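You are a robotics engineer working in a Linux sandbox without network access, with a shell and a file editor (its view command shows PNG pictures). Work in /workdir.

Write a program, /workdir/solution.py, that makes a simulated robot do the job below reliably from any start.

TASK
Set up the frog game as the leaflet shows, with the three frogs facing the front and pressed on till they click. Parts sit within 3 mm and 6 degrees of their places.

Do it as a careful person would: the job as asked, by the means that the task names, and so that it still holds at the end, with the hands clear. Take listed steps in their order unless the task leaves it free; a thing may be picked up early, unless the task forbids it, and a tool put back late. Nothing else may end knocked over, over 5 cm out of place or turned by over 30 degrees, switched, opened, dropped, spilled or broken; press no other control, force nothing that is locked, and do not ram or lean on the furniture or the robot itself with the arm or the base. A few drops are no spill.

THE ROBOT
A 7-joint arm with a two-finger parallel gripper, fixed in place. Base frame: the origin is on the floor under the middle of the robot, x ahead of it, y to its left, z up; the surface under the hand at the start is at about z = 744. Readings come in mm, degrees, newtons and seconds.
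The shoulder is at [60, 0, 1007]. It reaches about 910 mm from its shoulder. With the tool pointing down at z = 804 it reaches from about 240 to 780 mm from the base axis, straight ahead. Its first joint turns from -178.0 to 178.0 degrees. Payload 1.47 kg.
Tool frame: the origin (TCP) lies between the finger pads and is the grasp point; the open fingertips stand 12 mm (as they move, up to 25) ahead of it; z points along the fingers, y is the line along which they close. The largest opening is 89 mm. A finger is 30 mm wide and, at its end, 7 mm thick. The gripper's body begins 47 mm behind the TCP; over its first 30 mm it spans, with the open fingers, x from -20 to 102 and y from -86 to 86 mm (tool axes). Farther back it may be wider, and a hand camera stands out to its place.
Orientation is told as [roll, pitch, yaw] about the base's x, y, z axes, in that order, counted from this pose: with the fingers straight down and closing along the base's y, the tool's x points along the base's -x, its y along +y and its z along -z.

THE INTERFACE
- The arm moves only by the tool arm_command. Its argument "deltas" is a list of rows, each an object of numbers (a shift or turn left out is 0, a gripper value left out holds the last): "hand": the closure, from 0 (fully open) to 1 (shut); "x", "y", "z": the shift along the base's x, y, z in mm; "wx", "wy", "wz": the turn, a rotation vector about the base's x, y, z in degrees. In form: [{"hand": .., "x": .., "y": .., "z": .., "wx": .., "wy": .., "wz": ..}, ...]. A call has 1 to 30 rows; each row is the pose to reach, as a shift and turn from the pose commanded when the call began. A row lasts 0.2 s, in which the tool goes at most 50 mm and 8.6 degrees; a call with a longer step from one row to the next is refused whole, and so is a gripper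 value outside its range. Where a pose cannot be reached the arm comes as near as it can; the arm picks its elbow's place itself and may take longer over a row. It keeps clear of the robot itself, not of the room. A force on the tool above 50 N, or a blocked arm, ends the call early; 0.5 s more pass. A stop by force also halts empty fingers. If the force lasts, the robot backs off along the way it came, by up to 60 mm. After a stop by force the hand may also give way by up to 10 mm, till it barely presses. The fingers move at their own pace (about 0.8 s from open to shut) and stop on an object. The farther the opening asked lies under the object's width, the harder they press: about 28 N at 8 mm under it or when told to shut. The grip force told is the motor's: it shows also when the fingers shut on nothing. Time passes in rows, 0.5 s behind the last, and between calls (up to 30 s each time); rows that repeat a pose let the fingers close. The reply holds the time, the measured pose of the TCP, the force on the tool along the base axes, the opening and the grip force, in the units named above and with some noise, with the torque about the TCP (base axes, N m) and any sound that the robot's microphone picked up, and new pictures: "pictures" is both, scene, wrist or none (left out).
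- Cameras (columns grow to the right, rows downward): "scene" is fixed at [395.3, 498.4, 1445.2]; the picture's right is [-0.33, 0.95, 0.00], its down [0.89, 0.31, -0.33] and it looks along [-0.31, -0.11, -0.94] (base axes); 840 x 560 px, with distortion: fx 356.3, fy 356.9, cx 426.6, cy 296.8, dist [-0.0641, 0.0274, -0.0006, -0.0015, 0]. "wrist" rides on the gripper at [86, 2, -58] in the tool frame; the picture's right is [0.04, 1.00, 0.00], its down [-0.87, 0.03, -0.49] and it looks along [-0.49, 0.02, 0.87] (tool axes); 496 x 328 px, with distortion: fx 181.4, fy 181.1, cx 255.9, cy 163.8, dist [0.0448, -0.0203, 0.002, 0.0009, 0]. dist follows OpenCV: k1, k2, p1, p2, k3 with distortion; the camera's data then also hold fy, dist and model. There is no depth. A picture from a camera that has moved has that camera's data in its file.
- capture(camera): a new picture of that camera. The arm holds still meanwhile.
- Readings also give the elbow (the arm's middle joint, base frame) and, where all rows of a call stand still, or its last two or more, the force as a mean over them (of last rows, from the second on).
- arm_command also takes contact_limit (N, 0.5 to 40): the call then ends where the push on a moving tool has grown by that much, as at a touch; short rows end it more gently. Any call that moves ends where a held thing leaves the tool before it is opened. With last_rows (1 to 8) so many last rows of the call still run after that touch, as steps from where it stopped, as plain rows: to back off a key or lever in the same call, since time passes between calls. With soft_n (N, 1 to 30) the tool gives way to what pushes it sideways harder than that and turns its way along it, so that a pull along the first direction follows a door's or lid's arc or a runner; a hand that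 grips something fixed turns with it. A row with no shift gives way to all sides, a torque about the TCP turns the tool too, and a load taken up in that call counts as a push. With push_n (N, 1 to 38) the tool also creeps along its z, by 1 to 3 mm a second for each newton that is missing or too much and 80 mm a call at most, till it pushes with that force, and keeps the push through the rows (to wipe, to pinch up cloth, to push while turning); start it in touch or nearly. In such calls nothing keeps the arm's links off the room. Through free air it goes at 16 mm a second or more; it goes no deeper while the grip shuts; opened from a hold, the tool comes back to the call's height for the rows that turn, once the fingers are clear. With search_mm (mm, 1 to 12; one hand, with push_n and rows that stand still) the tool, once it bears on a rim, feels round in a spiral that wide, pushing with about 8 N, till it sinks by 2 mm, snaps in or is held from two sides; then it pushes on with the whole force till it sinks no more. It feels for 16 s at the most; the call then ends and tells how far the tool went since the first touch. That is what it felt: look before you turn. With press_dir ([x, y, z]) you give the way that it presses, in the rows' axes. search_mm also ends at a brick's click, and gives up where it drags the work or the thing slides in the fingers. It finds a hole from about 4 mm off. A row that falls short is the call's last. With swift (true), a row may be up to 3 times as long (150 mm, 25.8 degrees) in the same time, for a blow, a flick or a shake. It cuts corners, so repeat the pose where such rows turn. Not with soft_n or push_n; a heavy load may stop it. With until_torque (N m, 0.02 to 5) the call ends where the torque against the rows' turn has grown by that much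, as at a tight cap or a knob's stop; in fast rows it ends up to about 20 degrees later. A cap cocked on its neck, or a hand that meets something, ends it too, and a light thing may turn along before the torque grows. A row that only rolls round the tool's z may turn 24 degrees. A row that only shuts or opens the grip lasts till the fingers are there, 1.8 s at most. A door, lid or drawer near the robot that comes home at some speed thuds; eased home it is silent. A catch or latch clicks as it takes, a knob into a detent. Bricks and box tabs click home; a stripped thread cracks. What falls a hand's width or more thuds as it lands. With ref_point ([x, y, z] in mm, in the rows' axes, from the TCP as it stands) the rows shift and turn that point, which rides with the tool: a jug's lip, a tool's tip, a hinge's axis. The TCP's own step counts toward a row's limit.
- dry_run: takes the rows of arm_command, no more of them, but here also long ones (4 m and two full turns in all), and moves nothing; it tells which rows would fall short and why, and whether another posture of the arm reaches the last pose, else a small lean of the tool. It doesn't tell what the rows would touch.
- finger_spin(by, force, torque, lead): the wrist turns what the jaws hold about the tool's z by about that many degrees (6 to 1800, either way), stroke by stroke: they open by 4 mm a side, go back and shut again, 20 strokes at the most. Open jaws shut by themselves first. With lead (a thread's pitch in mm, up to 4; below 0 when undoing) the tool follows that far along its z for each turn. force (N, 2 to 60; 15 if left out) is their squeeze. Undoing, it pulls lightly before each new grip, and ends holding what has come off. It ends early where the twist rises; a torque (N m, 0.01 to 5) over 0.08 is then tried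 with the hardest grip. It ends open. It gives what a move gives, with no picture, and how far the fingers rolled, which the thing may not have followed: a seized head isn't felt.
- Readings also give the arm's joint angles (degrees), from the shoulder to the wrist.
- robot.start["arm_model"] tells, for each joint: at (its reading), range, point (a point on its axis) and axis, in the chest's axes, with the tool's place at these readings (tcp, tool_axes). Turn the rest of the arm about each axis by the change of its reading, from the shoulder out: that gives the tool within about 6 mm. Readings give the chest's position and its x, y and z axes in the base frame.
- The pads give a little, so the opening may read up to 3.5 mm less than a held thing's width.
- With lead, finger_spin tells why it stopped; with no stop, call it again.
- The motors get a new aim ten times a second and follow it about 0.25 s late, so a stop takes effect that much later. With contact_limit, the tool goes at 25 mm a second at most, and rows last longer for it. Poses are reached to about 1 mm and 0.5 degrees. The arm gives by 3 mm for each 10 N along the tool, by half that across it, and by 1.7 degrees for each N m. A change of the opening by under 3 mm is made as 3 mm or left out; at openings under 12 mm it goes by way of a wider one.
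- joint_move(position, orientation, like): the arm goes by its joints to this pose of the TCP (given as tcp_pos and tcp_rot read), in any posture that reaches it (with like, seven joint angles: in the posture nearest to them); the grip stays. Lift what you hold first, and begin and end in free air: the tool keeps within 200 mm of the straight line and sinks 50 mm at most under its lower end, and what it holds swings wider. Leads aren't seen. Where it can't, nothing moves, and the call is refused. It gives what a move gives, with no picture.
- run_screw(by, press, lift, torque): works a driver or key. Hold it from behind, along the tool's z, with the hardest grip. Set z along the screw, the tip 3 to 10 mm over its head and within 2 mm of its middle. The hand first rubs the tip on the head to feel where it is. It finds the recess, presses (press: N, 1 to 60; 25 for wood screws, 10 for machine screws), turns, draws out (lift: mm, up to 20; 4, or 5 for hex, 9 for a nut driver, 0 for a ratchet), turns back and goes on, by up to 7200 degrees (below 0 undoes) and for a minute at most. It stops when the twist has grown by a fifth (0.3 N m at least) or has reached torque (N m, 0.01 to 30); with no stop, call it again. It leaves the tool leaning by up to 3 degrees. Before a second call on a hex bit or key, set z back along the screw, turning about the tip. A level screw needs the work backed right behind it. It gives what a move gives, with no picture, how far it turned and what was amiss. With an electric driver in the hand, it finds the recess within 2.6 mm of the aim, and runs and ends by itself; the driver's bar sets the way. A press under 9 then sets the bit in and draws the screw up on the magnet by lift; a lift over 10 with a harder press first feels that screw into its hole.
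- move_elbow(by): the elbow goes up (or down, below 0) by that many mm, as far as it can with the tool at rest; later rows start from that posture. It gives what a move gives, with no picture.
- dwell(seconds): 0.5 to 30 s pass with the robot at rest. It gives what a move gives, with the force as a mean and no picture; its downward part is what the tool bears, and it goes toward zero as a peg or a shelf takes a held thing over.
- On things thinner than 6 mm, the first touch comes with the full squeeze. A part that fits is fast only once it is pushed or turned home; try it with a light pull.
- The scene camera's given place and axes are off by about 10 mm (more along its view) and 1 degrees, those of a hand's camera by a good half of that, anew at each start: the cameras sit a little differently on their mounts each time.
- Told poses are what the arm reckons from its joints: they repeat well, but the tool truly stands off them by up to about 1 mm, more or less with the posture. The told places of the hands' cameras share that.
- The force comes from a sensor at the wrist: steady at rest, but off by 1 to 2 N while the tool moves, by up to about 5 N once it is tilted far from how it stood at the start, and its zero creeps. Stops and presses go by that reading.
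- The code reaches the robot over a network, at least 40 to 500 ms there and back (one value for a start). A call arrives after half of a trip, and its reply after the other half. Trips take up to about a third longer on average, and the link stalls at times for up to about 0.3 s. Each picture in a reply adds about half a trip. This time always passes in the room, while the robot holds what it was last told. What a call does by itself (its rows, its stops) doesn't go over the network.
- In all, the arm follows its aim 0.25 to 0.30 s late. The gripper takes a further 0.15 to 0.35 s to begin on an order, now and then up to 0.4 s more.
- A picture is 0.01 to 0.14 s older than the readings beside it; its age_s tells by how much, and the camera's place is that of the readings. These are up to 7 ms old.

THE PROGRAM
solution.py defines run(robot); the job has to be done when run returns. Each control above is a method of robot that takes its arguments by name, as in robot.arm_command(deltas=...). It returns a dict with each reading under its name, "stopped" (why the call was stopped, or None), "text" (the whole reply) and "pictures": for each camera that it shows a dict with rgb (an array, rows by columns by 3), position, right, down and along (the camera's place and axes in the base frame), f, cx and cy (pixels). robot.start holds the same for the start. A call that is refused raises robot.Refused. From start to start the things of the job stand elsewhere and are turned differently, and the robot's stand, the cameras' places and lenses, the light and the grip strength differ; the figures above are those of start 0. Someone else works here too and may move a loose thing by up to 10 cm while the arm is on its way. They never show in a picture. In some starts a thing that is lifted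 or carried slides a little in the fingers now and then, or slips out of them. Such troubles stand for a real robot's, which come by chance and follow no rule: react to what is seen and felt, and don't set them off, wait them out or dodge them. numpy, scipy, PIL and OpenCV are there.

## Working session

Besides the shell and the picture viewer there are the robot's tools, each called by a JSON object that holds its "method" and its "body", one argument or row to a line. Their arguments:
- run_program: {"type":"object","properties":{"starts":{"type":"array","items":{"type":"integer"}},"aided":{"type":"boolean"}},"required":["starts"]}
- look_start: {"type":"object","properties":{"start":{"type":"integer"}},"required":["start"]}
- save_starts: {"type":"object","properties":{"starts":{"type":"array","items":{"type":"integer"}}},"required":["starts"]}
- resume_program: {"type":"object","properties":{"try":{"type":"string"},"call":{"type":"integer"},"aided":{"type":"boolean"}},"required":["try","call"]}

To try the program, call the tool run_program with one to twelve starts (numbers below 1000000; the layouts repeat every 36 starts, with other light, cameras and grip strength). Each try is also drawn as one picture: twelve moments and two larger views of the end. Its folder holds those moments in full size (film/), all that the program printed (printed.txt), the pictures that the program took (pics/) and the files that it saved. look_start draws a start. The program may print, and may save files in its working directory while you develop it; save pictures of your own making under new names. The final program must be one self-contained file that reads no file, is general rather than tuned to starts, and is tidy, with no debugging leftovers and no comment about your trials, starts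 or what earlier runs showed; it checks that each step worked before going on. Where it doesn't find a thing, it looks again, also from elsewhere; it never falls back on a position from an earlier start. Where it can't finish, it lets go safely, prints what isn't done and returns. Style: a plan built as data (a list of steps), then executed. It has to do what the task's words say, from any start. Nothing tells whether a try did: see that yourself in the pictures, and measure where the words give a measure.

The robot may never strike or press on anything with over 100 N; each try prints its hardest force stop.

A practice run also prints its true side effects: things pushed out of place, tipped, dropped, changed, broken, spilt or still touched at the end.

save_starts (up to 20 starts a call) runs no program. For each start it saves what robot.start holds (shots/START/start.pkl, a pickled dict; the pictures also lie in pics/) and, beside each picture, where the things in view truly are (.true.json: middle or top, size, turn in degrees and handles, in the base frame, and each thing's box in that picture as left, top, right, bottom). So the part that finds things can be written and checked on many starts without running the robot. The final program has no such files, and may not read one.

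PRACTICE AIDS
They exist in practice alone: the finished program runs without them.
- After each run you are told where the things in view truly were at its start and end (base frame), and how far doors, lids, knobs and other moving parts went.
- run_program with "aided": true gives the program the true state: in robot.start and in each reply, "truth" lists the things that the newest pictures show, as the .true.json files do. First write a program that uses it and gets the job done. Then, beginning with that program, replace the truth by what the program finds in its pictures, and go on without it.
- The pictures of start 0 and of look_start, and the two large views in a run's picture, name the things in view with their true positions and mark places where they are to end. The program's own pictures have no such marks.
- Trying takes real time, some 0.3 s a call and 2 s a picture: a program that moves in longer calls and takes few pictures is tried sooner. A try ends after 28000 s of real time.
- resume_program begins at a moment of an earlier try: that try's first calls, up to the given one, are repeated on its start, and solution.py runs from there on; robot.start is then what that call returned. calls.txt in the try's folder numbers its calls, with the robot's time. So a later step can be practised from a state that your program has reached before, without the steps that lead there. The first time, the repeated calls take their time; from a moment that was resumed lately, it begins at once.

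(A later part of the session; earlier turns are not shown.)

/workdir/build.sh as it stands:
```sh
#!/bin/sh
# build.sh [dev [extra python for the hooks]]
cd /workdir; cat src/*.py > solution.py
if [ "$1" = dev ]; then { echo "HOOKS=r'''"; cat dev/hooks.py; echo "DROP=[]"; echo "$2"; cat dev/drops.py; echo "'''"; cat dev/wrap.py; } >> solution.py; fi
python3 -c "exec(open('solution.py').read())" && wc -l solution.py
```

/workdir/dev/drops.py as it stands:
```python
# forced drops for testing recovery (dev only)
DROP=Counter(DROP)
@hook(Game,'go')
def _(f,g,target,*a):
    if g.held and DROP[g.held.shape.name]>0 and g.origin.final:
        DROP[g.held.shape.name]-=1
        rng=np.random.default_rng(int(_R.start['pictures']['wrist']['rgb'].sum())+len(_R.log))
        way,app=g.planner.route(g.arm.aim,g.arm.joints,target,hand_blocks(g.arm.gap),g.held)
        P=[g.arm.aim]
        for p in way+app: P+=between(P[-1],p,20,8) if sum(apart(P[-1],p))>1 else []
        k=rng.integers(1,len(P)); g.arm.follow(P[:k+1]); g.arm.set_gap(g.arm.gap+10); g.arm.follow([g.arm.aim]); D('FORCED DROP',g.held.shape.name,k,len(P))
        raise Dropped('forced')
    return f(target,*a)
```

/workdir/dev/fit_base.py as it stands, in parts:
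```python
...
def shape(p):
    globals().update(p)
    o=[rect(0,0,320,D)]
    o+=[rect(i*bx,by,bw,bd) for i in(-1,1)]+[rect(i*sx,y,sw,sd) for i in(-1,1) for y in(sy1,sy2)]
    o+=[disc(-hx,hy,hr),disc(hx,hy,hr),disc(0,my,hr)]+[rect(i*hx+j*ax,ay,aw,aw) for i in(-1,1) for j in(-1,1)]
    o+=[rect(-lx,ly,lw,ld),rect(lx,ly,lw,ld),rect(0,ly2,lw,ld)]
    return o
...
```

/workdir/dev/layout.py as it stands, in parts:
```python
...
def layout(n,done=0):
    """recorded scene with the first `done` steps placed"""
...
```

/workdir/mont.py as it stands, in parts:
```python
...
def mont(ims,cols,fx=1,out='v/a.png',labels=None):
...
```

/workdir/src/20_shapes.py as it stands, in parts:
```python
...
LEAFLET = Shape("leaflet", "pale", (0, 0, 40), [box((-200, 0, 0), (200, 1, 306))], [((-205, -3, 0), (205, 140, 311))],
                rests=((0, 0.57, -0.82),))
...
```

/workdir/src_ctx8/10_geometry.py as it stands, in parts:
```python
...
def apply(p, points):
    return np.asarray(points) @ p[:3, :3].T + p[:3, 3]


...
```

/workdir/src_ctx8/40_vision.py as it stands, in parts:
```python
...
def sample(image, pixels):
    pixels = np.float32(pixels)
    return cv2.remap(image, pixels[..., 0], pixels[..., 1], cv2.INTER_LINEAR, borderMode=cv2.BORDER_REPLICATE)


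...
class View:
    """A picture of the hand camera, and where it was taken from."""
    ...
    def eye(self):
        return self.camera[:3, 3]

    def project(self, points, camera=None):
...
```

View /workdir/v/a.png

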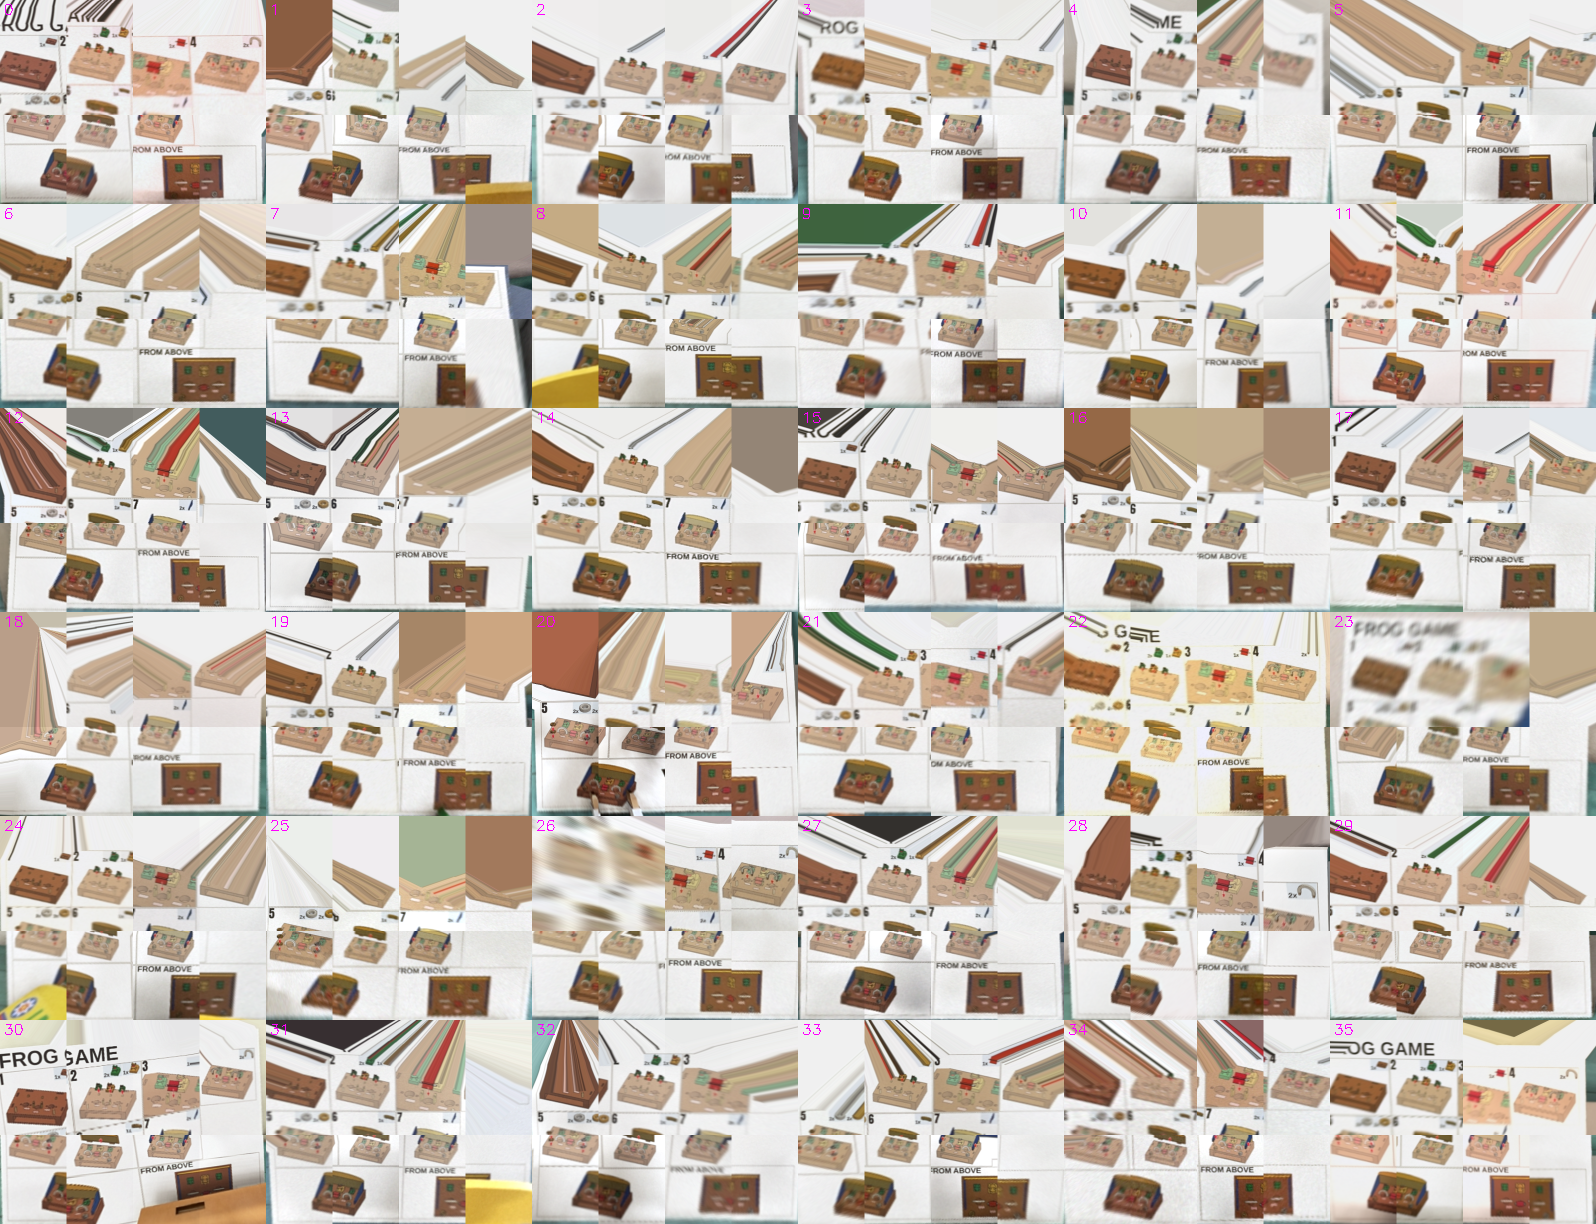

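```bash
cd /workdir && cat > dev/leaf3.py <<'E'
from dev.layout import *
import json,re
from multiprocessing import Pool
def one(n):
    sc,_=layout(n); t=[t for t in sc.things if t.shape.name=='leaflet'][0]; k=t.shape.radius/LEAFLET.radius
    grid=lambda a,b:apply(t.pose,np.insert(np.stack(np.meshgrid(a,b),-1),1,0,axis=-1)*k)
    p=pickle.load(open(f'shots/{n}/start.pkl','rb'))['pictures']['scene']; V=View(p,np.eye(4),89)
    top=sample(V.rgb,V.project(grid(np.linspace(-215,215,250),np.linspace(300,185,66))))[...,::-1]
    P=grid(np.linspace(40,160,250),np.linspace(50,0,100)); Q=P[::10,::10]
    ds=[d for d in sorted(glob.glob('runs/0*_start*')) if int(d.split('start')[1])%36==n and len(glob.glob(d+'/pics/*wrist.png'))>60][-3:]
    pics=[]
    for d in ds:
        for f in glob.glob(d+'/pics/*wrist.json'):
            p=json.load(open(f)); p['rgb']=np.zeros((1,1,3)); pics.append((f,View(p,np.eye(4),89)))
    def score(fv):
        V=fv[1]; uv=V.project(Q); ok=(uv[...,0]>0)&(uv[...,0]<495)&(uv[...,1]>0)&(uv[...,1]<190)
        return (np.minimum(*[np.linalg.norm(np.gradient(uv,axis=a),axis=2) for a in (0,1)])*ok).mean()*ok.mean()**8*(.3 if int(fv[0].split('/')[-1].split('_')[0])>450 else 1)
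    f,V=max(pics,key=score); im=sample(np.float32(cv2.imread(f[:-4]+'png')),V.project(P))
    return np.uint8(np.vstack([top/np.percentile(top,85,axis=(0,1))*240,im/np.percentile(im,85,axis=(0,1))*380]).clip(0,255))
with Pool(2) as p: o=p.map(one,range(36))
mont(o,6,labels=[str(i) for i in range(36)])
E
OMP_NUM_THREADS=1 python3 -m dev.leaf3
```

```text
(no output)
```

View /workdir/v/a.png

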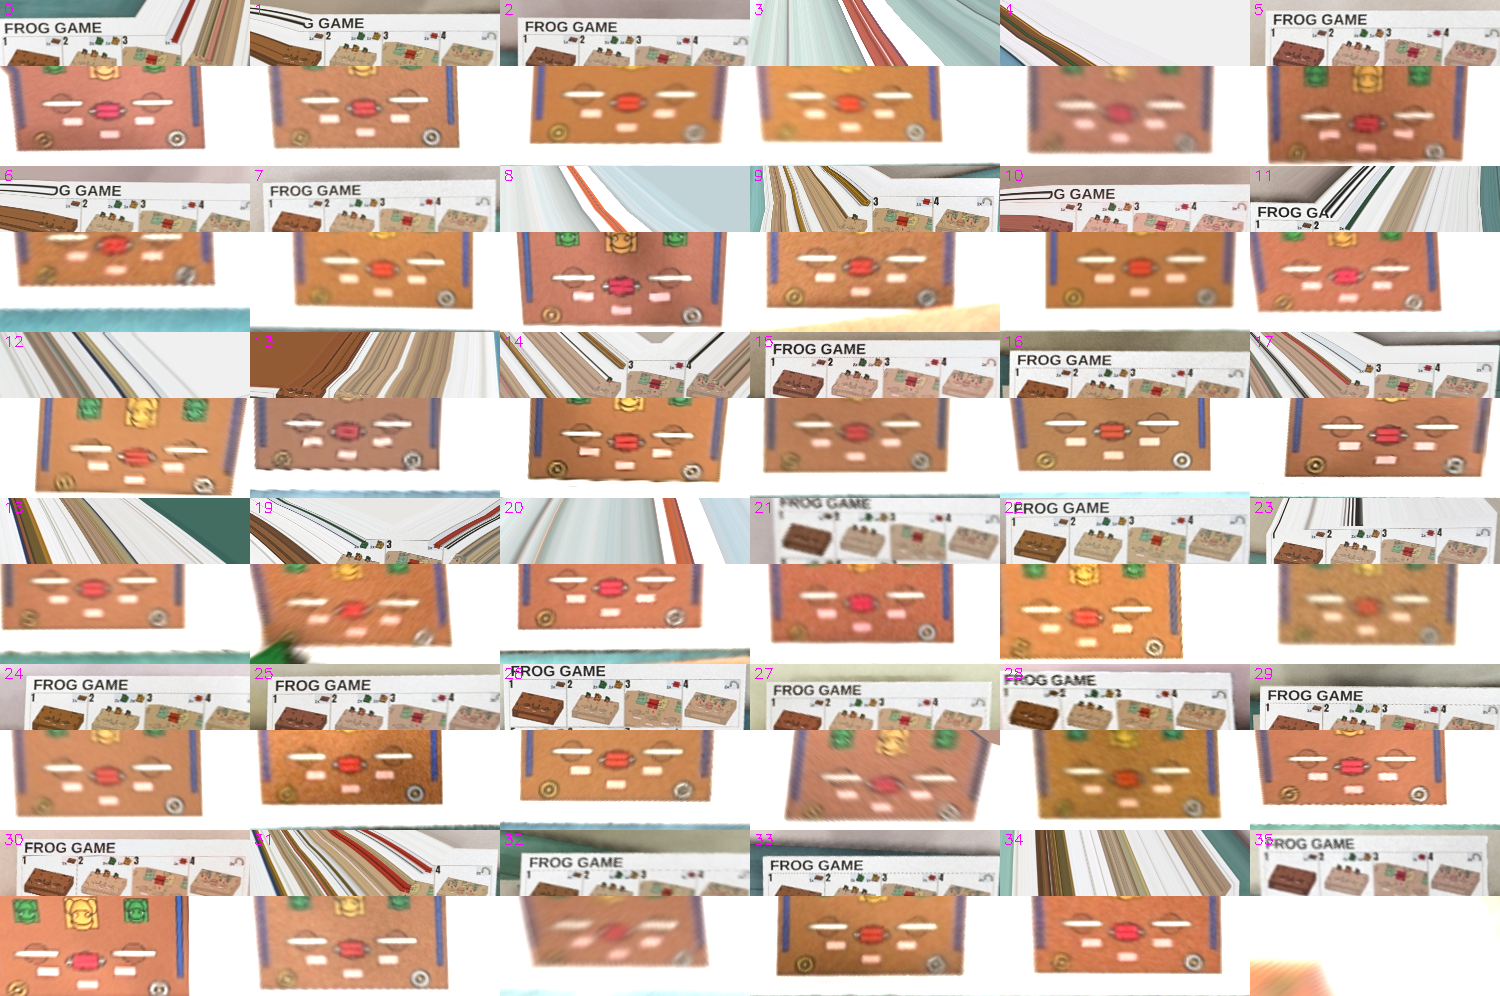

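```bash
cd /workdir; ./build.sh dev "MAXT=12; MAXCALLS=1400"
```

```text
1948 solution.py
```

{"method": "run_program", "body": {
  "starts": [2025,2028,2029,2030,2031,2032,2033,2034,2035,2036,2037,2038],
  "aided": true
}}

```text
start 2025: the program ran to its end; ended at 1496 s after 621 calls; force stops 0; side effects: none; picture: runs/038_start2025/film.png
truly, at the start (base frame, mm): yellow back board middle [147.0, 559.0, 810.0], turned -138.0 degrees; blue side board middle [110.0, 604.0, 790.0], turned 42.0 degrees; blue side board middle [72.0, 646.0, 790.0], turned 42.0 degrees; red paddle wheel middle [682.0, 50.0, 754.0], turned 32.0 degrees; white arch middle [558.0, 190.0, 777.0], turned 96.0 degrees; white arch middle [605.0, 195.0, 777.0], turned 96.0 degrees; gold throwing ring middle [459.0, 130.0, 745.0], turned -94.0 degrees; gold throwing ring middle [668.0, 252.0, 745.0], turned -172.0 degrees; silver throwing ring middle [528.0, 66.0, 745.0], turned -123.0 degrees; silver throwing ring middle [462.0, 181.0, 745.0], turned -139.0 degrees; large gold frog middle [544.0, 338.0, 762.0], turned -179.0 degrees; small green frog middle [664.0, 319.0, 764.0], turned -25.0 degrees; small green frog middle [721.0, 149.0, 757.0], turned -9.0 degrees; arch holder middle [581.0, 192.0, 750.0], turned -84.0 degrees
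truly, at the end (base frame, mm): yellow back board middle [411.0, 509.0, 860.0], turned -43.0 degrees; blue side board middle [456.0, 346.0, 840.0], turned 47.0 degrees; blue side board middle [243.0, 542.0, 840.0], turned 47.0 degrees; red paddle wheel middle [315.0, 405.0, 835.0], turned 137.0 degrees; white arch middle [271.0, 467.0, 826.0], turned 137.0 degrees; white arch middle [380.0, 367.0, 826.0], turned 138.0 degrees; gold throwing ring middle [198.0, 442.0, 824.0], turned -93.0 degrees; gold throwing ring middle [198.0, 441.0, 815.0], turned -134.0 degrees; silver throwing ring middle [362.0, 292.0, 815.0], turned -83.0 degrees; silver throwing ring middle [362.0, 292.0, 824.0], turned -122.0 degrees; large gold frog middle [373.0, 469.0, 841.0], turned -42.0 degrees; small green frog middle [316.0, 527.0, 834.0], turned -43.0 degrees; small green frog middle [436.0, 417.0, 834.0], turned -42.0 degrees; frog game base middle [342.0, 435.0, 793.0], turned -43.0 degrees; slotted board holder middle [109.0, 602.0, 750.0], turned -48.0 degrees
gold frog in the middle: the gold frog does not come to sit in its place
gold frog in the middle: the gold frog is not where it was
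gold frog in the middle: the hand was held up (stopped in row 1: the force on the tool changed by as much as was asked)
gold frog in the middle: the gold frog is not where it was
The game is set up.

start 2028: the program ran to its end; ended at 1286 s after 507 calls; force stops 0; side effects: none; picture: runs/038_start2028/film.png
truly, at the start (base frame, mm): yellow back board middle [469.0, 140.0, 803.0], turned 164.0 degrees; blue side board middle [487.0, 194.0, 784.0], turned -16.0 degrees; blue side board middle [503.0, 249.0, 784.0], turned -16.0 degrees; red paddle wheel middle [392.0, -347.0, 748.0], turned 169.0 degrees; white arch middle [302.0, -504.0, 770.0], turned 73.0 degrees; white arch middle [347.0, -517.0, 770.0], turned 73.0 degrees; gold throwing ring middle [325.0, -633.0, 739.0], turned 177.0 degrees; gold throwing ring middle [278.0, -112.0, 739.0], turned 97.0 degrees; silver throwing ring middle [652.0, -124.0, 739.0], turned 134.0 degrees; silver throwing ring middle [602.0, -499.0, 739.0], turned 27.0 degrees; large gold frog middle [511.0, -447.0, 757.0], turned -149.0 degrees; small green frog middle [510.0, -539.0, 751.0], turned -7.0 degrees; small green frog middle [426.0, -502.0, 751.0], turned 16.0 degrees; frog game base middle [474.0, -147.0, 786.0], turned -112.0 degrees
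truly, at the end (base frame, mm): yellow back board middle [567.0, -185.0, 853.0], turned -112.0 degrees; blue side board middle [431.0, -285.0, 833.0], turned -22.0 degrees; blue side board middle [539.0, -18.0, 833.0], turned -22.0 degrees; red paddle wheel middle [437.0, -133.0, 829.0], turned -112.0 degrees; white arch middle [479.0, -69.0, 820.0], turned -112.0 degrees; white arch middle [423.0, -206.0, 820.0], turned 68.0 degrees; gold throwing ring middle [429.0, -9.0, 808.0], turned -129.0 degrees; gold throwing ring middle [429.0, -10.0, 818.0], turned -167.0 degrees; silver throwing ring middle [347.0, -215.0, 818.0], turned -174.0 degrees; silver throwing ring middle [347.0, -215.0, 808.0], turned 113.0 degrees; large gold frog middle [516.0, -164.0, 834.0], turned -112.0 degrees; small green frog middle [551.0, -91.0, 827.0], turned -112.0 degrees; small green frog middle [490.0, -241.0, 827.0], turned -112.0 degrees; frog game base middle [474.0, -147.0, 786.0], turned -112.0 degrees; leaflet middle [805.0, -148.0, 869.0], turned -97.0 degrees
The game is set up.

start 2029: the program ran to its end; ended at 1203 s after 476 calls; force stops 0; side effects: none; picture: runs/038_start2029/film.png
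truly, at the start (base frame, mm): yellow back board middle [217.0, 589.0, 818.0], turned -126.0 degrees; blue side board middle [173.0, 623.0, 799.0], turned 54.0 degrees; blue side board middle [128.0, 656.0, 799.0], turned 54.0 degrees; red paddle wheel middle [504.0, 113.0, 764.0], turned -60.0 degrees; white arch middle [583.0, 110.0, 786.0], turned 146.0 degrees; white arch middle [609.0, 148.0, 786.0], turned 146.0 degrees; gold throwing ring middle [642.0, 229.0, 755.0], turned -58.0 degrees; gold throwing ring middle [715.0, 81.0, 755.0], turned -41.0 degrees; silver throwing ring middle [304.0, 276.0, 755.0], turned -45.0 degrees; silver throwing ring middle [414.0, 162.0, 755.0], turned 12.0 degrees; large gold frog middle [584.0, 285.0, 771.0], turned 31.0 degrees; small green frog middle [636.0, 331.0, 773.0], turned -39.0 degrees; small green frog middle [749.0, 218.0, 767.0], turned 95.0 degrees; frog game base middle [406.0, 415.0, 801.0], turned -44.0 degrees; slotted board holder middle [172.0, 621.0, 760.0], turned -36.0 degrees
truly, at the end (base frame, mm): yellow back board middle [474.0, 486.0, 866.0], turned -44.0 degrees; blue side board middle [516.0, 325.0, 847.0], turned 46.0 degrees; blue side board middle [313.0, 521.0, 847.0], turned 46.0 degrees; red paddle wheel middle [379.0, 387.0, 843.0], turned 136.0 degrees; white arch middle [337.0, 448.0, 834.0], turned -44.0 degrees; white arch middle [442.0, 347.0, 834.0], turned 136.0 degrees; gold throwing ring middle [266.0, 425.0, 832.0], turned -13.0 degrees; gold throwing ring middle [266.0, 425.0, 822.0], turned 9.0 degrees; silver throwing ring middle [420.0, 275.0, 832.0], turned 165.0 degrees; silver throwing ring middle [421.0, 275.0, 822.0], turned 119.0 degrees; large gold frog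 middle [437.0, 447.0, 848.0], turned -44.0 degrees; small green frog middle [383.0, 505.0, 841.0], turned -44.0 degrees; small green frog middle [497.0, 395.0, 841.0], turned -44.0 degrees; frog game base middle [406.0, 415.0, 801.0], turned -44.0 degrees
The game is set up.

start 2030: the program ran to its end; ended at 1121 s after 431 calls; force stops 0; side effects: none; picture: runs/038_start2030/film.png
truly, at the start (base frame, mm): yellow back board middle [125.0, 703.0, 806.0], turned -128.0 degrees; blue side board middle [81.0, 739.0, 787.0], turned 52.0 degrees; blue side board middle [37.0, 774.0, 787.0], turned 52.0 degrees; red paddle wheel middle [192.0, 283.0, 752.0], turned -78.0 degrees; white arch middle [524.0, 135.0, 774.0], turned 150.0 degrees; white arch middle [548.0, 176.0, 774.0], turned 150.0 degrees; gold throwing ring middle [389.0, 107.0, 743.0], turned -82.0 degrees; gold throwing ring middle [633.0, 422.0, 743.0], turned 29.0 degrees; silver throwing ring middle [313.0, 206.0, 743.0], turned 39.0 degrees; silver throwing ring middle [431.0, 516.0, 743.0], turned 10.0 degrees; large gold frog middle [554.0, 379.0, 768.0], turned 128.0 degrees; small green frog middle [432.0, 298.0, 761.0], turned -170.0 degrees; small green frog middle [621.0, 257.0, 761.0], turned -24.0 degrees; frog game base middle [265.0, 441.0, 789.0], turned -46.0 degrees; arch holder middle [536.0, 155.0, 748.0], turned -30.0 degrees
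truly, at the end (base frame, mm): yellow back board middle [337.0, 510.0, 855.0], turned -46.0 degrees; blue side board middle [175.0, 551.0, 835.0], turned 44.0 degrees; blue side board middle [371.0, 346.0, 835.0], turned 44.0 degrees; red paddle wheel middle [237.0, 413.0, 831.0], turned 134.0 degrees; white arch middle [197.0, 477.0, 822.0], turned -46.0 degrees; white arch middle [298.0, 371.0, 822.0], turned -46.0 degrees; gold throwing ring middle [124.0, 457.0, 820.0], turned -18.0 degrees; gold throwing ring middle [124.0, 457.0, 811.0], turned 163.0 degrees; silver throwing ring middle [275.0, 300.0, 820.0], turned 146.0 degrees; silver throwing ring middle [274.0, 300.0, 811.0], turned 24.0 degrees; large gold frog middle [297.0, 472.0, 836.0], turned -46.0 degrees; small green frog middle [356.0, 417.0, 829.0], turned -47.0 degrees; small green frog middle [246.0, 532.0, 829.0], turned -46.0 degrees; frog game base middle [265.0, 441.0, 789.0], turned -46.0 degrees
The game is set up.

start 2031: the program ran to its end; ended at 1474 s after 535 calls; force stops 0; side effects: none; picture: runs/038_start2031/film.png
truly, at the start (base frame, mm): yellow back board middle [421.0, 514.0, 805.0], turned 172.0 degrees; blue side board middle [431.0, 569.0, 786.0], turned -8.0 degrees; blue side board middle [439.0, 624.0, 786.0], turned -8.0 degrees; red paddle wheel middle [421.0, 34.0, 751.0], turned 80.0 degrees; white arch middle [468.0, -133.0, 773.0], turned 121.0 degrees; white arch middle [508.0, -109.0, 773.0], turned 121.0 degrees; gold throwing ring middle [342.0, 175.0, 742.0], turned -134.0 degrees; gold throwing ring middle [387.0, -238.0, 742.0], turned -151.0 degrees; silver throwing ring middle [372.0, -71.0, 742.0], turned 151.0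 degrees; silver throwing ring middle [657.0, -207.0, 742.0], turned 84.0 degrees; large gold frog middle [534.0, 32.0, 760.0], turned -98.0 degrees; small green frog middle [580.0, -32.0, 754.0], turned 129.0 degrees; small green frog middle [726.0, -99.0, 754.0], turned -52.0 degrees; frog game base middle [491.0, 256.0, 788.0], turned -87.0 degrees; leaflet middle [796.0, 207.0, 877.0], turned -87.0 degrees; slotted board holder middle [429.0, 569.0, 747.0], turned -98.0 degrees
truly, at the end (base frame, mm): yellow back board middle [589.0, 260.0, 853.0], turned -87.0 degrees; blue side board middle [496.0, 397.0, 834.0], turned 2.0 degrees; blue side board middle [509.0, 117.0, 834.0], turned 3.0 degrees; red paddle wheel middle [452.0, 253.0, 830.0], turned -87.0 degrees; white arch middle [464.0, 327.0, 821.0], turned -87.0 degrees; white arch middle [471.0, 183.0, 821.0], turned -87.0 degrees; gold throwing ring middle [396.0, 360.0, 819.0], turned 111.0 degrees; gold throwing ring middle [396.0, 360.0, 810.0], turned -65.0 degrees; silver throwing ring middle [406.0, 145.0, 819.0], turned -178.0 degrees; silver throwing ring middle [406.0, 144.0, 810.0], turned 116.0 degrees; large gold frog middle [535.0, 258.0, 835.0], turned -87.0 degrees; small green frog middle [536.0, 337.0, 828.0], turned -88.0 degrees; small green frog middle [543.0, 180.0, 828.0], turned -87.0 degrees; frog game base middle [491.0, 256.0, 788.0], turned -87.0 degrees
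The game is set up.

start 2032: the program ran to its end; ended at 1545 s after 561 calls; force stops 0; side effects: none; picture: runs/038_start2032/film.png
truly, at the start (base frame, mm): yellow back board middle [285.0, 515.0, 817.0], turned -130.0 degrees; blue side board middle [244.0, 552.0, 797.0], turned 50.0 degrees; blue side board middle [201.0, 588.0, 797.0], turned 50.0 degrees; red paddle wheel middle [668.0, 65.0, 762.0], turned -146.0 degrees; white arch middle [525.0, -40.0, 784.0], turned 138.0 degrees; white arch middle [556.0, -6.0, 784.0], turned 138.0 degrees; gold throwing ring middle [744.0, 64.0, 754.0], turned 103.0 degrees; gold throwing ring middle [325.0, 152.0, 754.0], turned 154.0 degrees; silver throwing ring middle [582.0, 119.0, 754.0], turned 133.0 degrees; silver throwing ring middle [387.0, 17.0, 754.0], turned -139.0 degrees; large gold frog middle [672.0, 192.0, 769.0], turned -60.0 degrees; small green frog middle [688.0, 15.0, 772.0], turned -74.0 degrees; small green frog middle [749.0, -3.0, 765.0], turned -97.0 degrees; arch holder middle [541.0, -23.0, 758.0], turned -42.0 degrees
truly, at the end (base frame, mm): yellow back board middle [462.0, 359.0, 865.0], turned 148.0 degrees; blue side board middle [535.0, 210.0, 846.0], turned 58.0 degrees; blue side board middle [297.0, 361.0, 846.0], turned 58.0 degrees; red paddle wheel middle [389.0, 243.0, 841.0], turned 148.0 degrees; white arch middle [336.0, 294.0, 833.0], turned 148.0 degrees; white arch middle [458.0, 217.0, 833.0], turned 148.0 degrees; gold throwing ring middle [271.0, 258.0, 821.0], turned 152.0 degrees; gold throwing ring middle [270.0, 258.0, 831.0], turned -47.0 degrees; silver throwing ring middle [453.0, 143.0, 821.0], turned 159.0 degrees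; silver throwing ring middle [453.0, 143.0, 831.0], turned -129.0 degrees; large gold frog middle [434.0, 314.0, 846.0], turned -33.0 degrees; small green frog middle [369.0, 359.0, 840.0], turned -33.0 degrees; small green frog middle [503.0, 275.0, 840.0], turned -33.0 degrees; frog game base middle [410.0, 276.0, 800.0], turned -32.0 degrees; leaflet middle [707.0, 415.0, 890.0], turned -46.0 degrees; arch holder middle [541.0, -23.0, 758.0], turned -42.0 degrees
green frog on the right: it slipped out of the fingers
paddle wheel in its cradle: the paddle wheel has shifted in the fingers
The game is set up.

start 2033: the program ran to its end; ended at 1088 s after 455 calls; force stops 0; side effects: none; picture: runs/038_start2033/film.png
truly, at the start (base frame, mm): yellow back board middle [184.0, 648.0, 809.0], turned -121.0 degrees; blue side board middle [136.0, 679.0, 789.0], turned 59.0 degrees; blue side board middle [87.0, 709.0, 789.0], turned 59.0 degrees; red paddle wheel middle [383.0, 590.0, 753.0], turned 38.0 degrees; white arch middle [459.0, 84.0, 776.0], turned -50.0 degrees; white arch middle [495.0, 114.0, 776.0], turned 130.0 degrees; gold throwing ring middle [626.0, 146.0, 744.0], turned 141.0 degrees; gold throwing ring middle [374.0, 106.0, 744.0], turned -72.0 degrees; silver throwing ring middle [512.0, 247.0, 744.0], turned 134.0 degrees; silver throwing ring middle [399.0, 153.0, 744.0], turned -142.0 degrees; large gold frog middle [576.0, 326.0, 770.0], turned -41.0 degrees; small green frog middle [564.0, 159.0, 756.0], turned -18.0 degrees; small green frog middle [733.0, 214.0, 756.0], turned -101.0 degrees; frog game base middle [323.0, 400.0, 791.0], turned -10.0 degrees
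truly, at the end (base frame, mm): yellow back board middle [340.0, 499.0, 858.0], turned 171.0 degrees; blue side board middle [182.0, 434.0, 838.0], turned 80.0 degrees; blue side board middle [468.0, 387.0, 838.0], turned 81.0 degrees; red paddle wheel middle [317.0, 359.0, 834.0], turned -9.0 degrees; white arch middle [246.0, 387.0, 825.0], turned -9.0 degrees; white arch middle [392.0, 363.0, 825.0], turned 171.0 degrees; gold throwing ring middle [200.0, 325.0, 813.0], turned -165.0 degrees; gold throwing ring middle [199.0, 324.0, 823.0], turned -46.0 degrees; silver throwing ring middle [418.0, 290.0, 813.0], turned -174.0 degrees; silver throwing ring middle [418.0, 289.0, 823.0], turned -63.0 degrees; large gold frog middle [330.0, 444.0, 839.0], turned -9.0 degrees; small green frog middle [411.0, 435.0, 832.0], turned -10.0 degrees; small green frog middle [251.0, 462.0, 832.0], turned -10.0 degrees; frog game base middle [323.0, 399.0, 791.0], turned -9.0 degrees; arch holder middle [477.0, 99.0, 749.0], turned -50.0 degrees
paddle wheel in its cradle: the paddle wheel has moved
The game is set up.

start 2034: the program ran to its end; ended at 1023 s after 426 calls; force stops 0; side effects: none; picture: runs/038_start2034/film.png
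truly, at the start (base frame, mm): yellow back board middle [231.0, 566.0, 811.0], turned -126.0 degrees; blue side board middle [187.0, 600.0, 792.0], turned 54.0 degrees; blue side board middle [141.0, 633.0, 792.0], turned 54.0 degrees; red paddle wheel middle [589.0, 31.0, 756.0], turned 41.0 degrees; white arch middle [651.0, 109.0, 778.0], turned 152.0 degrees; white arch middle [673.0, 150.0, 778.0], turned 152.0 degrees; gold throwing ring middle [520.0, 106.0, 747.0], turned 103.0 degrees; gold throwing ring middle [768.0, 22.0, 747.0], turned -150.0 degrees; silver throwing ring middle [804.0, 109.0, 747.0], turned -41.0 degrees; silver throwing ring middle [725.0, 278.0, 747.0], turned 37.0 degrees; large gold frog middle [788.0, 267.0, 773.0], turned 70.0 degrees; small green frog middle [622.0, 280.0, 766.0], turned 147.0 degrees; small green frog middle [680.0, 234.0, 766.0], turned 34.0 degrees; arch holder middle [662.0, 130.0, 752.0], turned -28.0 degrees; frog game base middle [423.0, 347.0, 794.0], turned -77.0 degrees
truly, at the end (base frame, mm): yellow back board middle [519.0, 369.0, 859.0], turned -77.0 degrees; blue side board middle [465.0, 211.0, 840.0], turned 13.0 degrees; blue side board middle [402.0, 487.0, 840.0], turned 13.0 degrees; red paddle wheel middle [384.0, 339.0, 836.0], turned -77.0 degrees; white arch middle [383.0, 412.0, 827.0], turned -77.0 degrees; white arch middle [415.0, 271.0, 827.0], turned -77.0 degrees; gold throwing ring middle [310.0, 432.0, 815.0], turned 143.0 degrees; gold throwing ring middle [310.0, 433.0, 825.0], turned -94.0 degrees; silver throwing ring middle [359.0, 221.0, 825.0], turned 2.0 degrees; silver throwing ring middle [358.0, 221.0, 815.0], turned 63.0 degrees; large gold frog middle [466.0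, 357.0, 841.0], turned -77.0 degrees; small green frog middle [488.0, 280.0, 834.0], turned -78.0 degrees; small green frog middle [453.0, 435.0, 834.0], turned -77.0 degrees; frog game base middle [423.0, 347.0, 794.0], turned -77.0 degrees
The game is set up.

start 2035: the program ran to its end; ended at 1066 s after 447 calls; force stops 0; side effects: none; picture: runs/038_start2035/film.png
truly, at the start (base frame, mm): yellow back board middle [103.0, 663.0, 797.0], turned -115.0 degrees; blue side board middle [54.0, 687.0, 778.0], turned 65.0 degrees; blue side board middle [5.0, 710.0, 778.0], turned 65.0 degrees; red paddle wheel middle [372.0, 251.0, 744.0], turned 65.0 degrees; white arch middle [466.0, 316.0, 765.0], turned 153.0 degrees; white arch middle [486.0, 356.0, 765.0], turned 153.0 degrees; gold throwing ring middle [631.0, 324.0, 735.0], turned -142.0 degrees; gold throwing ring middle [711.0, 377.0, 735.0], turned -159.0 degrees; silver throwing ring middle [464.0, 245.0, 735.0], turned -20.0 degrees; silver throwing ring middle [264.0, 344.0, 735.0], turned 99.0 degrees; large gold frog middle [552.0, 449.0, 760.0], turned 2.0 degrees; small green frog middle [628.0, 411.0, 753.0], turned -44.0 degrees; small green frog middle [595.0, 202.0, 747.0], turned 113.0 degrees; arch holder middle [476.0, 336.0, 740.0], turned -27.0 degrees
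truly, at the end (base frame, mm): yellow back board middle [321.0, 597.0, 844.0], turned -31.0 degrees; blue side board middle [160.0, 596.0, 825.0], turned 59.0 degrees; blue side board middle [394.0, 453.0, 825.0], turned 59.0 degrees; red paddle wheel middle [251.0, 483.0, 821.0], turned 149.0 degrees; white arch middle [199.0, 532.0, 812.0], turned -31.0 degrees; white arch middle [319.0, 458.0, 812.0], turned -31.0 degrees; gold throwing ring middle [135.0, 495.0, 801.0], turned -83.0 degrees; gold throwing ring middle [136.0, 496.0, 810.0], turned -25.0 degrees; silver throwing ring middle [315.0, 385.0, 810.0], turned -100.0 degrees; large gold frog middle [294.0, 552.0, 826.0], turned -31.0 degrees; small green frog middle [231.0, 596.0, 819.0], turned -31.0 degrees; small green frog middle [362.0, 515.0, 819.0], turned -32.0 degrees; frog game base middle [271.0, 515.0, 780.0], turned -31.0 degrees; arch holder middle [476.0, 336.0, 740.0], turned -27.0 degrees
The game is set up.

start 2036: the program ran to its end; ended at 1214 s after 494 calls; force stops 0; side effects: none; picture: runs/038_start2036/film.png
truly, at the start (base frame, mm): yellow back board middle [80.0, 611.0, 799.0], turned -169.0 degrees; blue side board middle [71.0, 665.0, 780.0], turned 11.0 degrees; blue side board middle [60.0, 719.0, 780.0], turned 11.0 degrees; red paddle wheel middle [554.0, 445.0, 746.0], turned -29.0 degrees; white arch middle [517.0, 178.0, 767.0], turned -20.0 degrees; white arch middle [532.0, 221.0, 767.0], turned 161.0 degrees; gold throwing ring middle [251.0, 282.0, 737.0], turned 141.0 degrees; gold throwing ring middle [433.0, 304.0, 737.0], turned -38.0 degrees; silver throwing ring middle [361.0, 211.0, 737.0], turned -120.0 degrees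; silver throwing ring middle [719.0, 172.0, 737.0], turned 76.0 degrees; large gold frog middle [526.0, 383.0, 754.0], turned -55.0 degrees; small green frog middle [639.0, 393.0, 755.0], turned -31.0 degrees; small green frog middle [651.0, 225.0, 749.0], turned -7.0 degrees; frog game base middle [300.0, 459.0, 782.0], turned -41.0 degrees; leaflet middle [452.0, 710.0, 861.0], turned -47.0 degrees; arch holder middle [525.0, 199.0, 742.0], turned -19.0 degrees
truly, at the end (base frame, mm): yellow back board middle [363.0, 531.0, 846.0], turned -41.0 degrees; blue side board middle [203.0, 558.0, 827.0], turned 48.0 degrees; blue side board middle [411.0, 375.0, 827.0], turned 49.0 degrees; red paddle wheel middle [274.0, 430.0, 823.0], turned 139.0 degrees; white arch middle [231.0, 488.0, 815.0], turned 139.0 degrees; white arch middle [337.0, 394.0, 815.0], turned -41.0 degrees; gold throwing ring middle [162.0, 462.0, 813.0], turned 26.0 degrees; gold throwing ring middle [162.0, 462.0, 803.0], turned 74.0 degrees; silver throwing ring middle [321.0, 322.0, 813.0], turned -37.0 degrees; silver throwing ring middle [321.0, 322.0, 803.0], turned 108.0 degrees; large gold frog middle [329.0, 491.0, 828.0], turned -42.0 degrees; small green frog middle [273.0, 546.0, 822.0], turned -42.0 degrees; small green frog middle [390.0, 443.0, 822.0], turned -41.0 degrees; frog game base middle [300.0, 458.0, 782.0], turned -41.0 degrees
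The game is set up.

start 2037: the program ran to its end; ended at 1409 s after 544 calls; force stops 0; side effects: none; picture: runs/038_start2037/film.png
truly, at the start (base frame, mm): yellow back board middle [248.0, 574.0, 809.0], turned -116.0 degrees; blue side board middle [197.0, 601.0, 790.0], turned 64.0 degrees; blue side board middle [145.0, 626.0, 790.0], turned 64.0 degrees; red paddle wheel middle [429.0, 139.0, 753.0], turned -56.0 degrees; white arch middle [606.0, 125.0, 776.0], turned 125.0 degrees; white arch middle [645.0, 153.0, 776.0], turned 125.0 degrees; gold throwing ring middle [770.0, 78.0, 744.0], turned -172.0 degrees; gold throwing ring middle [234.0, 355.0, 744.0], turned -106.0 degrees; silver throwing ring middle [671.0, -1.0, 744.0], turned 144.0 degrees; silver throwing ring middle [566.0, 55.0, 744.0], turned -169.0 degrees; large gold frog middle [750.0, 258.0, 762.0], turned 30.0 degrees; small green frog middle [604.0, 246.0, 763.0], turned -101.0 degrees; small green frog middle [827.0, 284.0, 756.0], turned 114.0 degrees; frog game base middle [433.0, 415.0, 792.0], turned -66.0 degrees; leaflet middle [656.0, 583.0, 865.0], turned -59.0 degrees; arch holder middle [626.0, 139.0, 749.0], turned -55.0 degrees
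truly, at the end (base frame, mm): yellow back board middle [526.0, 457.0, 859.0], turned -66.0 degrees; blue side board middle [503.0, 287.0, 839.0], turned 24.0 degrees; blue side board middle [386.0, 553.0, 839.0], turned 24.0 degrees; red paddle wheel middle [396.0, 400.0, 835.0], turned 114.0 degrees; white arch middle [380.0, 474.0, 826.0], turned -66.0 degrees; white arch middle [440.0, 337.0, 826.0], turned -66.0 degrees; gold throwing ring middle [303.0, 481.0, 814.0], turned -108.0 degrees; gold throwing ring middle [302.0, 479.0, 824.0], turned 159.0 degrees; silver throwing ring middle [393.0, 276.0, 814.0], turned -178.0 degrees; silver throwing ring middle [393.0, 276.0, 824.0], turned -143.0 degrees; large gold frog middle [475.0, 434.0, 840.0], turned -67.0 degrees; small green frog middle [447.0, 511.0, 833.0], turned -67.0 degrees; small green frog middle [512.0, 361.0, 833.0], turned -67.0 degrees; frog game base middle [433.0, 415.0, 792.0], turned -66.0 degrees; slotted board holder middle [196.0, 599.0, 749.0], turned -26.0 degrees
green frog on the right: the hand was held up (stopped in row 3: the arm was blocked (arm near the robot's body))
green frog on the right: it slipped out of the fingers
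The game is set up.

start 2038: the program ran to its end; ended at 1214 s after 463 calls; force stops 0; side effects: none; picture: runs/038_start2038/film.png
truly, at the start (base frame, mm): yellow back board middle [267.0, 514.0, 810.0], turned -147.0 degrees; blue side board middle [238.0, 562.0, 791.0], turned 33.0 degrees; blue side board middle [207.0, 609.0, 791.0], turned 33.0 degrees; red paddle wheel middle [787.0, 177.0, 755.0], turned 15.0 degrees; white arch middle [559.0, 8.0, 777.0], turned 143.0 degrees; white arch middle [587.0, 45.0, 777.0], turned 143.0 degrees; gold throwing ring middle [284.0, 211.0, 746.0], turned 64.0 degrees; gold throwing ring middle [453.0, -23.0, 746.0], turned -12.0 degrees; silver throwing ring middle [720.0, -34.0, 746.0], turned -11.0 degrees; silver throwing ring middle [392.0, 49.0, 746.0], turned -165.0 degrees; large gold frog middle [515.0, 143.0, 772.0], turned -11.0 degrees; small green frog middle [668.0, 263.0, 765.0], turned -87.0 degrees; small green frog middle [735.0, 96.0, 765.0], turned 11.0 degrees; frog game base middle [390.0, 312.0, 793.0], turned -49.0 degrees; arch holder middle [573.0, 26.0, 751.0], turned -37.0 degrees; leaflet middle [572.0, 605.0, 866.0], turned -50.0 degrees
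truly, at the end (base frame, mm): yellow back board middle [464.0, 377.0, 859.0], turned -49.0 degrees; blue side board middle [492.0, 213.0, 839.0], turned 42.0 degrees; blue side board middle [304.0, 425.0, 839.0], turned 42.0 degrees; red paddle wheel middle [361.0, 285.0, 835.0], turned 131.0 degrees; white arch middle [419.0, 241.0, 826.0], turned 132.0 degrees; white arch middle [323.0, 350.0, 826.0], turned -49.0 degrees; gold throwing ring middle [249.0, 332.0, 824.0], turned -50.0 degrees; gold throwing ring middle [250.0, 332.0, 814.0], turned 43.0 degrees; silver throwing ring middle [394.0, 170.0, 814.0], turned 25.0 degrees; silver throwing ring middle [393.0, 169.0, 824.0], turned -81.0 degrees; large gold frog middle [423.0, 341.0, 840.0], turned -48.0 degrees; small green frog middle [374.0, 404.0, 833.0], turned -49.0 degrees; small green frog middle [479.0, 284.0, 833.0], turned -49.0 degrees; frog game base middle [390.0, 312.0, 793.0], turned -49.0 degrees; slotted board holder middle [237.0, 561.0, 751.0], turned -57.0 degrees
upper gold ring on the left post: it slipped out of the fingers
The game is set up.
```

```bash
cd /workdir; sed -n '/== gold frog/,/== paddle/p' runs/038_start2025/dev.txt | grep -v "refit/pick\|held gap\|track_base\|STOCK" | sed -E 's/  +/ /g; s/gold frog //' | cut -c1-150 | head -70
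```

```text
[142] == in the middle
[147] refit/follow_up [ 0. -0.4 -0.4 0.2 0. -0. ] 0.48 <err [ 2.8 -2.1] top1.2 y0.0 t100/99>
[147] hunt [554. 338. 763.] yaw-165 up[ 1. 0.1 -0.2] 0.49 <err [ 2.7 -2. ] top1.5 y0.0 t100/99>
[147] pick cost 22.0 lean 5>14 axis y final False width 52.9 gap 66.9
[156] fit/check_hold 1 [ 0.4 -0.5 -1.4 -0. 0.9 0.1] 0.92 <err [-3.3 -8.8] top-1.2 y0.0 t91/89> 
[157] 3.5 row 14: touch F [-0.6, 0.6, -0.9]
[157] let go: off [ 2.2 0.4 -0.4 -0.1 0.3 0.2] F [-0.6 0.6 -0.9]
[163] refit/follow_up [ 0. -0.4 1.1 -0.1 -0. -0. ] 0.45 <err [-2. -2.5] top-2.8 y0.0 t91/99>
[163] hunt [701. 159. 763.] yaw111 up[ 1. 0.1 -0.2] 0.54 <err [-1.9 -2.3] top0.9 y0.0 t100/99>
[163] pick cost 19.1 lean 26>16 axis y final False width 52.9 gap 66.9
[174] fit/check_hold 1 [ 0.1 -0.1 0.4 0. 1. 0.1] 0.76 <err [-2.2 3.9] top-0.4 y0.0 t91/90> 
[175] 3.5 row 13: touch F [-0.7, 0.7, -1.2]
[175] let go: off [ 2.1 -0.2 -0.1 0.4 0.2 -0. ] F [-0.7 0.7 -1.2]
[181] refit/follow_up [ 0.1 -0.7 1.2 0.2 -0. -0. ] 0.33 <err [1. 2.6] top-2.8 y0.0 t91/99>
[181] hunt [663. 413. 763.] yaw-67 up[ 1. 0.1 -0.2] 0.50 <err [0.4 3. ] top1.2 y0.0 t100/99>
[181] pick cost 18.0 lean 15>15 axis z final False width 62.4 gap 76.4
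[190] fit/check_hold 1 [-0.6 0.9 0.7 -0. -0. 0.2] 0.79 <err [-0.2 2.1] top-2.0 y0.0 t91/90> 
[191] 3.5 row 15: touch F [-0.4, 0.7, -1.2]
[191] let go: off [ 0.3 -0.2 0.2 -0.1 0.2 -0.3] F [-0.4 0.7 -1.2]
[197] refit/follow_up [-0. -1.1 0.2 0.2 -0. -0. ] 0.34 <err [3.2 2.2] top-2.8 y0.0 t91/99>
[197] hunt [662. 412. 763.] yaw-96 up[ 1. 0.1 -0.2] 0.53 <err [3. 1.7] top1.3 y0.0 t100/99>
[197] pick cost 17.5 lean 15>15 axis z final False width 62.4 gap 76.4
[206] fit/check_hold 1 [-0.9 0.9 0.6 0. -0. -0.8] 0.56 <err [5.4 5.9] top-1.1 y0.0 t91/91> 
[207] 3.5 row 15: touch F [0.1, 1.5, -2.0]
[207] let go: off [ 0.4 -1.2 -0.2 0. -0.1 0.1] F [ 0.1 1.5 -2. ]
[213] refit/follow_up [ 0. -0.7 1.5 0.7 -0.1 -0. ] 0.47 <err [-0.7 0.2] top-0.8 y0.0 t91/92>
[213] hunt [663. 414. 764.] yaw-85 up[ 1. 0. -0.] 0.49 <err [-0.6 -0. ] top-0.6 y0.0 t92/92>
[213] pick cost 11.8 lean 62>31 axis y final False width 52.9 gap 66.9
[223] fit/check_hold 1 [-0.3 -0.5 -0.5 -0. -0.7 -0.1] 0.83 <err [-0.2 0.1] top0.1 y-0.1 t0/1> 
[224] 3.5 row 14: touch F [-1.4, 1.3, -1.0]
[224] let go: off [ 0.4 0.6 1.1 0.3 0.1 -0.1] F [-1.4 1.3 -1. ]
[230] refit/follow_up [ 0.1 -0. 0.1 -0.1 0. 0. ] 0.61 <err [-0.6 0.4] top0.1 y0.0 t0/0>
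[230] hunt [702. 155. 761.] yaw-60 up 0.62 <err [-0.5 0.3] top0.3 y0.2 t0/0>
[230] TROUBLE the does not come to sit in its place
[233] == in the middle
[237] refit/follow_up [ 0. -0.1 0. 0. 0. 0. ] 0.01 <err [-77.7 50.7] top0.3 y-5.8 t0/0>
[237] hunt [770. 112. 761.] yaw-55 up 0.24 <err [-1.5 0.9] top-0.2 y-0.8 t0/0>
[237] TROUBLE the is not where it was
[240] == in the middle
[267] hunt [781. 105. 761.] yaw-54 up 0.33 <err [-0.1 0.1] top-0.0 y-0.0 t0/0>
[271] refit/follow_up [ 0. -0.1 0. -0. 0. 0. ] 0.62 <err [-0.2 0.1] top0.0 y0.0 t0/0>
[271] hunt [780. 105. 761.] yaw-55 up 0.64 <err [ 0. -0.2] top0.2 y-1.0 t0/0>
[271] pick cost 4.6 lean 15>15 axis x final True width 47.5 gap 61.5
[280] fit/check_hold 1 [ 0.4 -0.4 0.5 0.2 0. 0. ] 0.45 <err [ 0. -0.6] top-1.1 y-0.4 t0/0> 
[280] HOLD True [ 0.1 0.2 1.1 15.8 0. 0. ] <err [-3.3 -4.3] top-7.0 y-0.4 t16/0>
[282] fit/check_hold 1 [ 0.1 -0.4 -0.3 0.2 -0. -0. ] 0.67 <err [-6.3 -6.1] top-5.0 y-0.2 t0/15> 
[284] 3.5 row 5: touch F [-0.2, -0.2, -1.7]
[285] SEARCH row 3: it sank and bears again, or is held from two sides [-1.4, -1.2, -1.5] F [0.0, 0.0, 0.1]
[289] fit/check_hold 1 [ 0.2 -0.7 -0. -0.1 0. 0. ] 0.64 <err [-5.7 -6. ] top-5.6 y0.4 t0/15> 
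[294] 3.5 row 6: touch F [-0.4, -0.3, -1.2]
[295] SEARCH [-1.1, -2.1, -2.1] F [4.9, 5.7, 2.1]
[297] 9 row 1: touch F [-0.2, -0.2, -2.2]
[297] TROUBLE the hand was held up (stopped in row 1: the force on the tool changed by as much as was asked)
[297] NOWAY
[298] 4 row 1: touch F [0.0, -0.3, -1.7]
[298] let go: off [0. 0. 0. 0. 0. 0.] F [ 0. -0.3 -1.7]
[301] == in the middle
[305] refit/follow_up [ 0. -0.2 -0. -0. -0. 0.1] 0.25 <err [-0.1 -0.8] top4.6 y-0.6 t0/0>
[305] hunt [374. 470. 830.] yaw-41 up 0.19 
[305] TROUBLE the is not where it was
[308] == in the middle
[336] hunt [374. 470. 830.] yaw-41 up 0.26 <err [-0.2 0.1] top-1.4 y0.5 t0/0>
[346] snap F [0.2, 0.0, 23.1]
[350] == paddle wheel in its cradle
```

```bash
cd /workdir && grep -B7 -A8 "TROUBLE the hand was held" runs/038_start2037/dev.txt | sed -E 's/  +/ /g' | cut -c1-150; grep -h "wheel tilt" runs/038_*/dev.txt | tr '\n' ' '
```

```text
[82] 3.5 row 15: touch F [0.1, 0.0, 0.5]
[82] let go: off [ 0.9 0.4 -0.4 0.1 0.3 -0.3] F [0.1 0. 0.5]
[88] refit/follow_up green frog [-0.1 0.2 0.3 -0.3 -0.1 -0. ] 0.84 <err [-0.5 -0.2] top-0.8 y0.0 t91/92>
[88] pick cost 14.8 lean 61>31 axis y final False width 39.0 gap 53.0
[90] 7 row 3: the arm was blocked (arm near the robot's body) F [0.1, 0.3, 0.0]
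[90] NOWAY
[90] held gap 53.0
[90] TROUBLE the hand was held up (stopped in row 3: the arm was blocked (arm near the robot's body))
[93] == green frog on the right
[98] refit/follow_up green frog [-0.1 0.3 -0.1 0. -0.1 -0. ] 0.75 <err [-0.7 -0. ] top-0.9 y0.0 t91/92>
[98] pick cost 14.8 lean 61>31 axis y final False width 39.0 gap 53.0
[101] refit/pick green frog [-0. 0.1 0.7 -0. -0. 0. ] 0.76 <err [-1.1 -0.6] top-0.9 y0.0 t91/92>
[104] held gap 39.1
[105] row 5: the held thing left the tool F [0.1, 0.2, -0.2]
[105] TROUBLE it slipped out of the fingers
[105] let go: off [163.3 -0.7 -2.9 0. 0. 0. ] F [ 0.1 0.2 -0.2]
[621] wheel tilt [1] [507] wheel tilt [2] [476] wheel tilt [2] [431] wheel tilt [2] [535] wheel tilt [4] [561] wheel tilt [2] [455] wheel tilt [3] [426] wheel tilt [2] [447] wheel tilt [3] [494] wheel tilt [3] [544] wheel tilt [2] [463] wheel tilt [6] 
```

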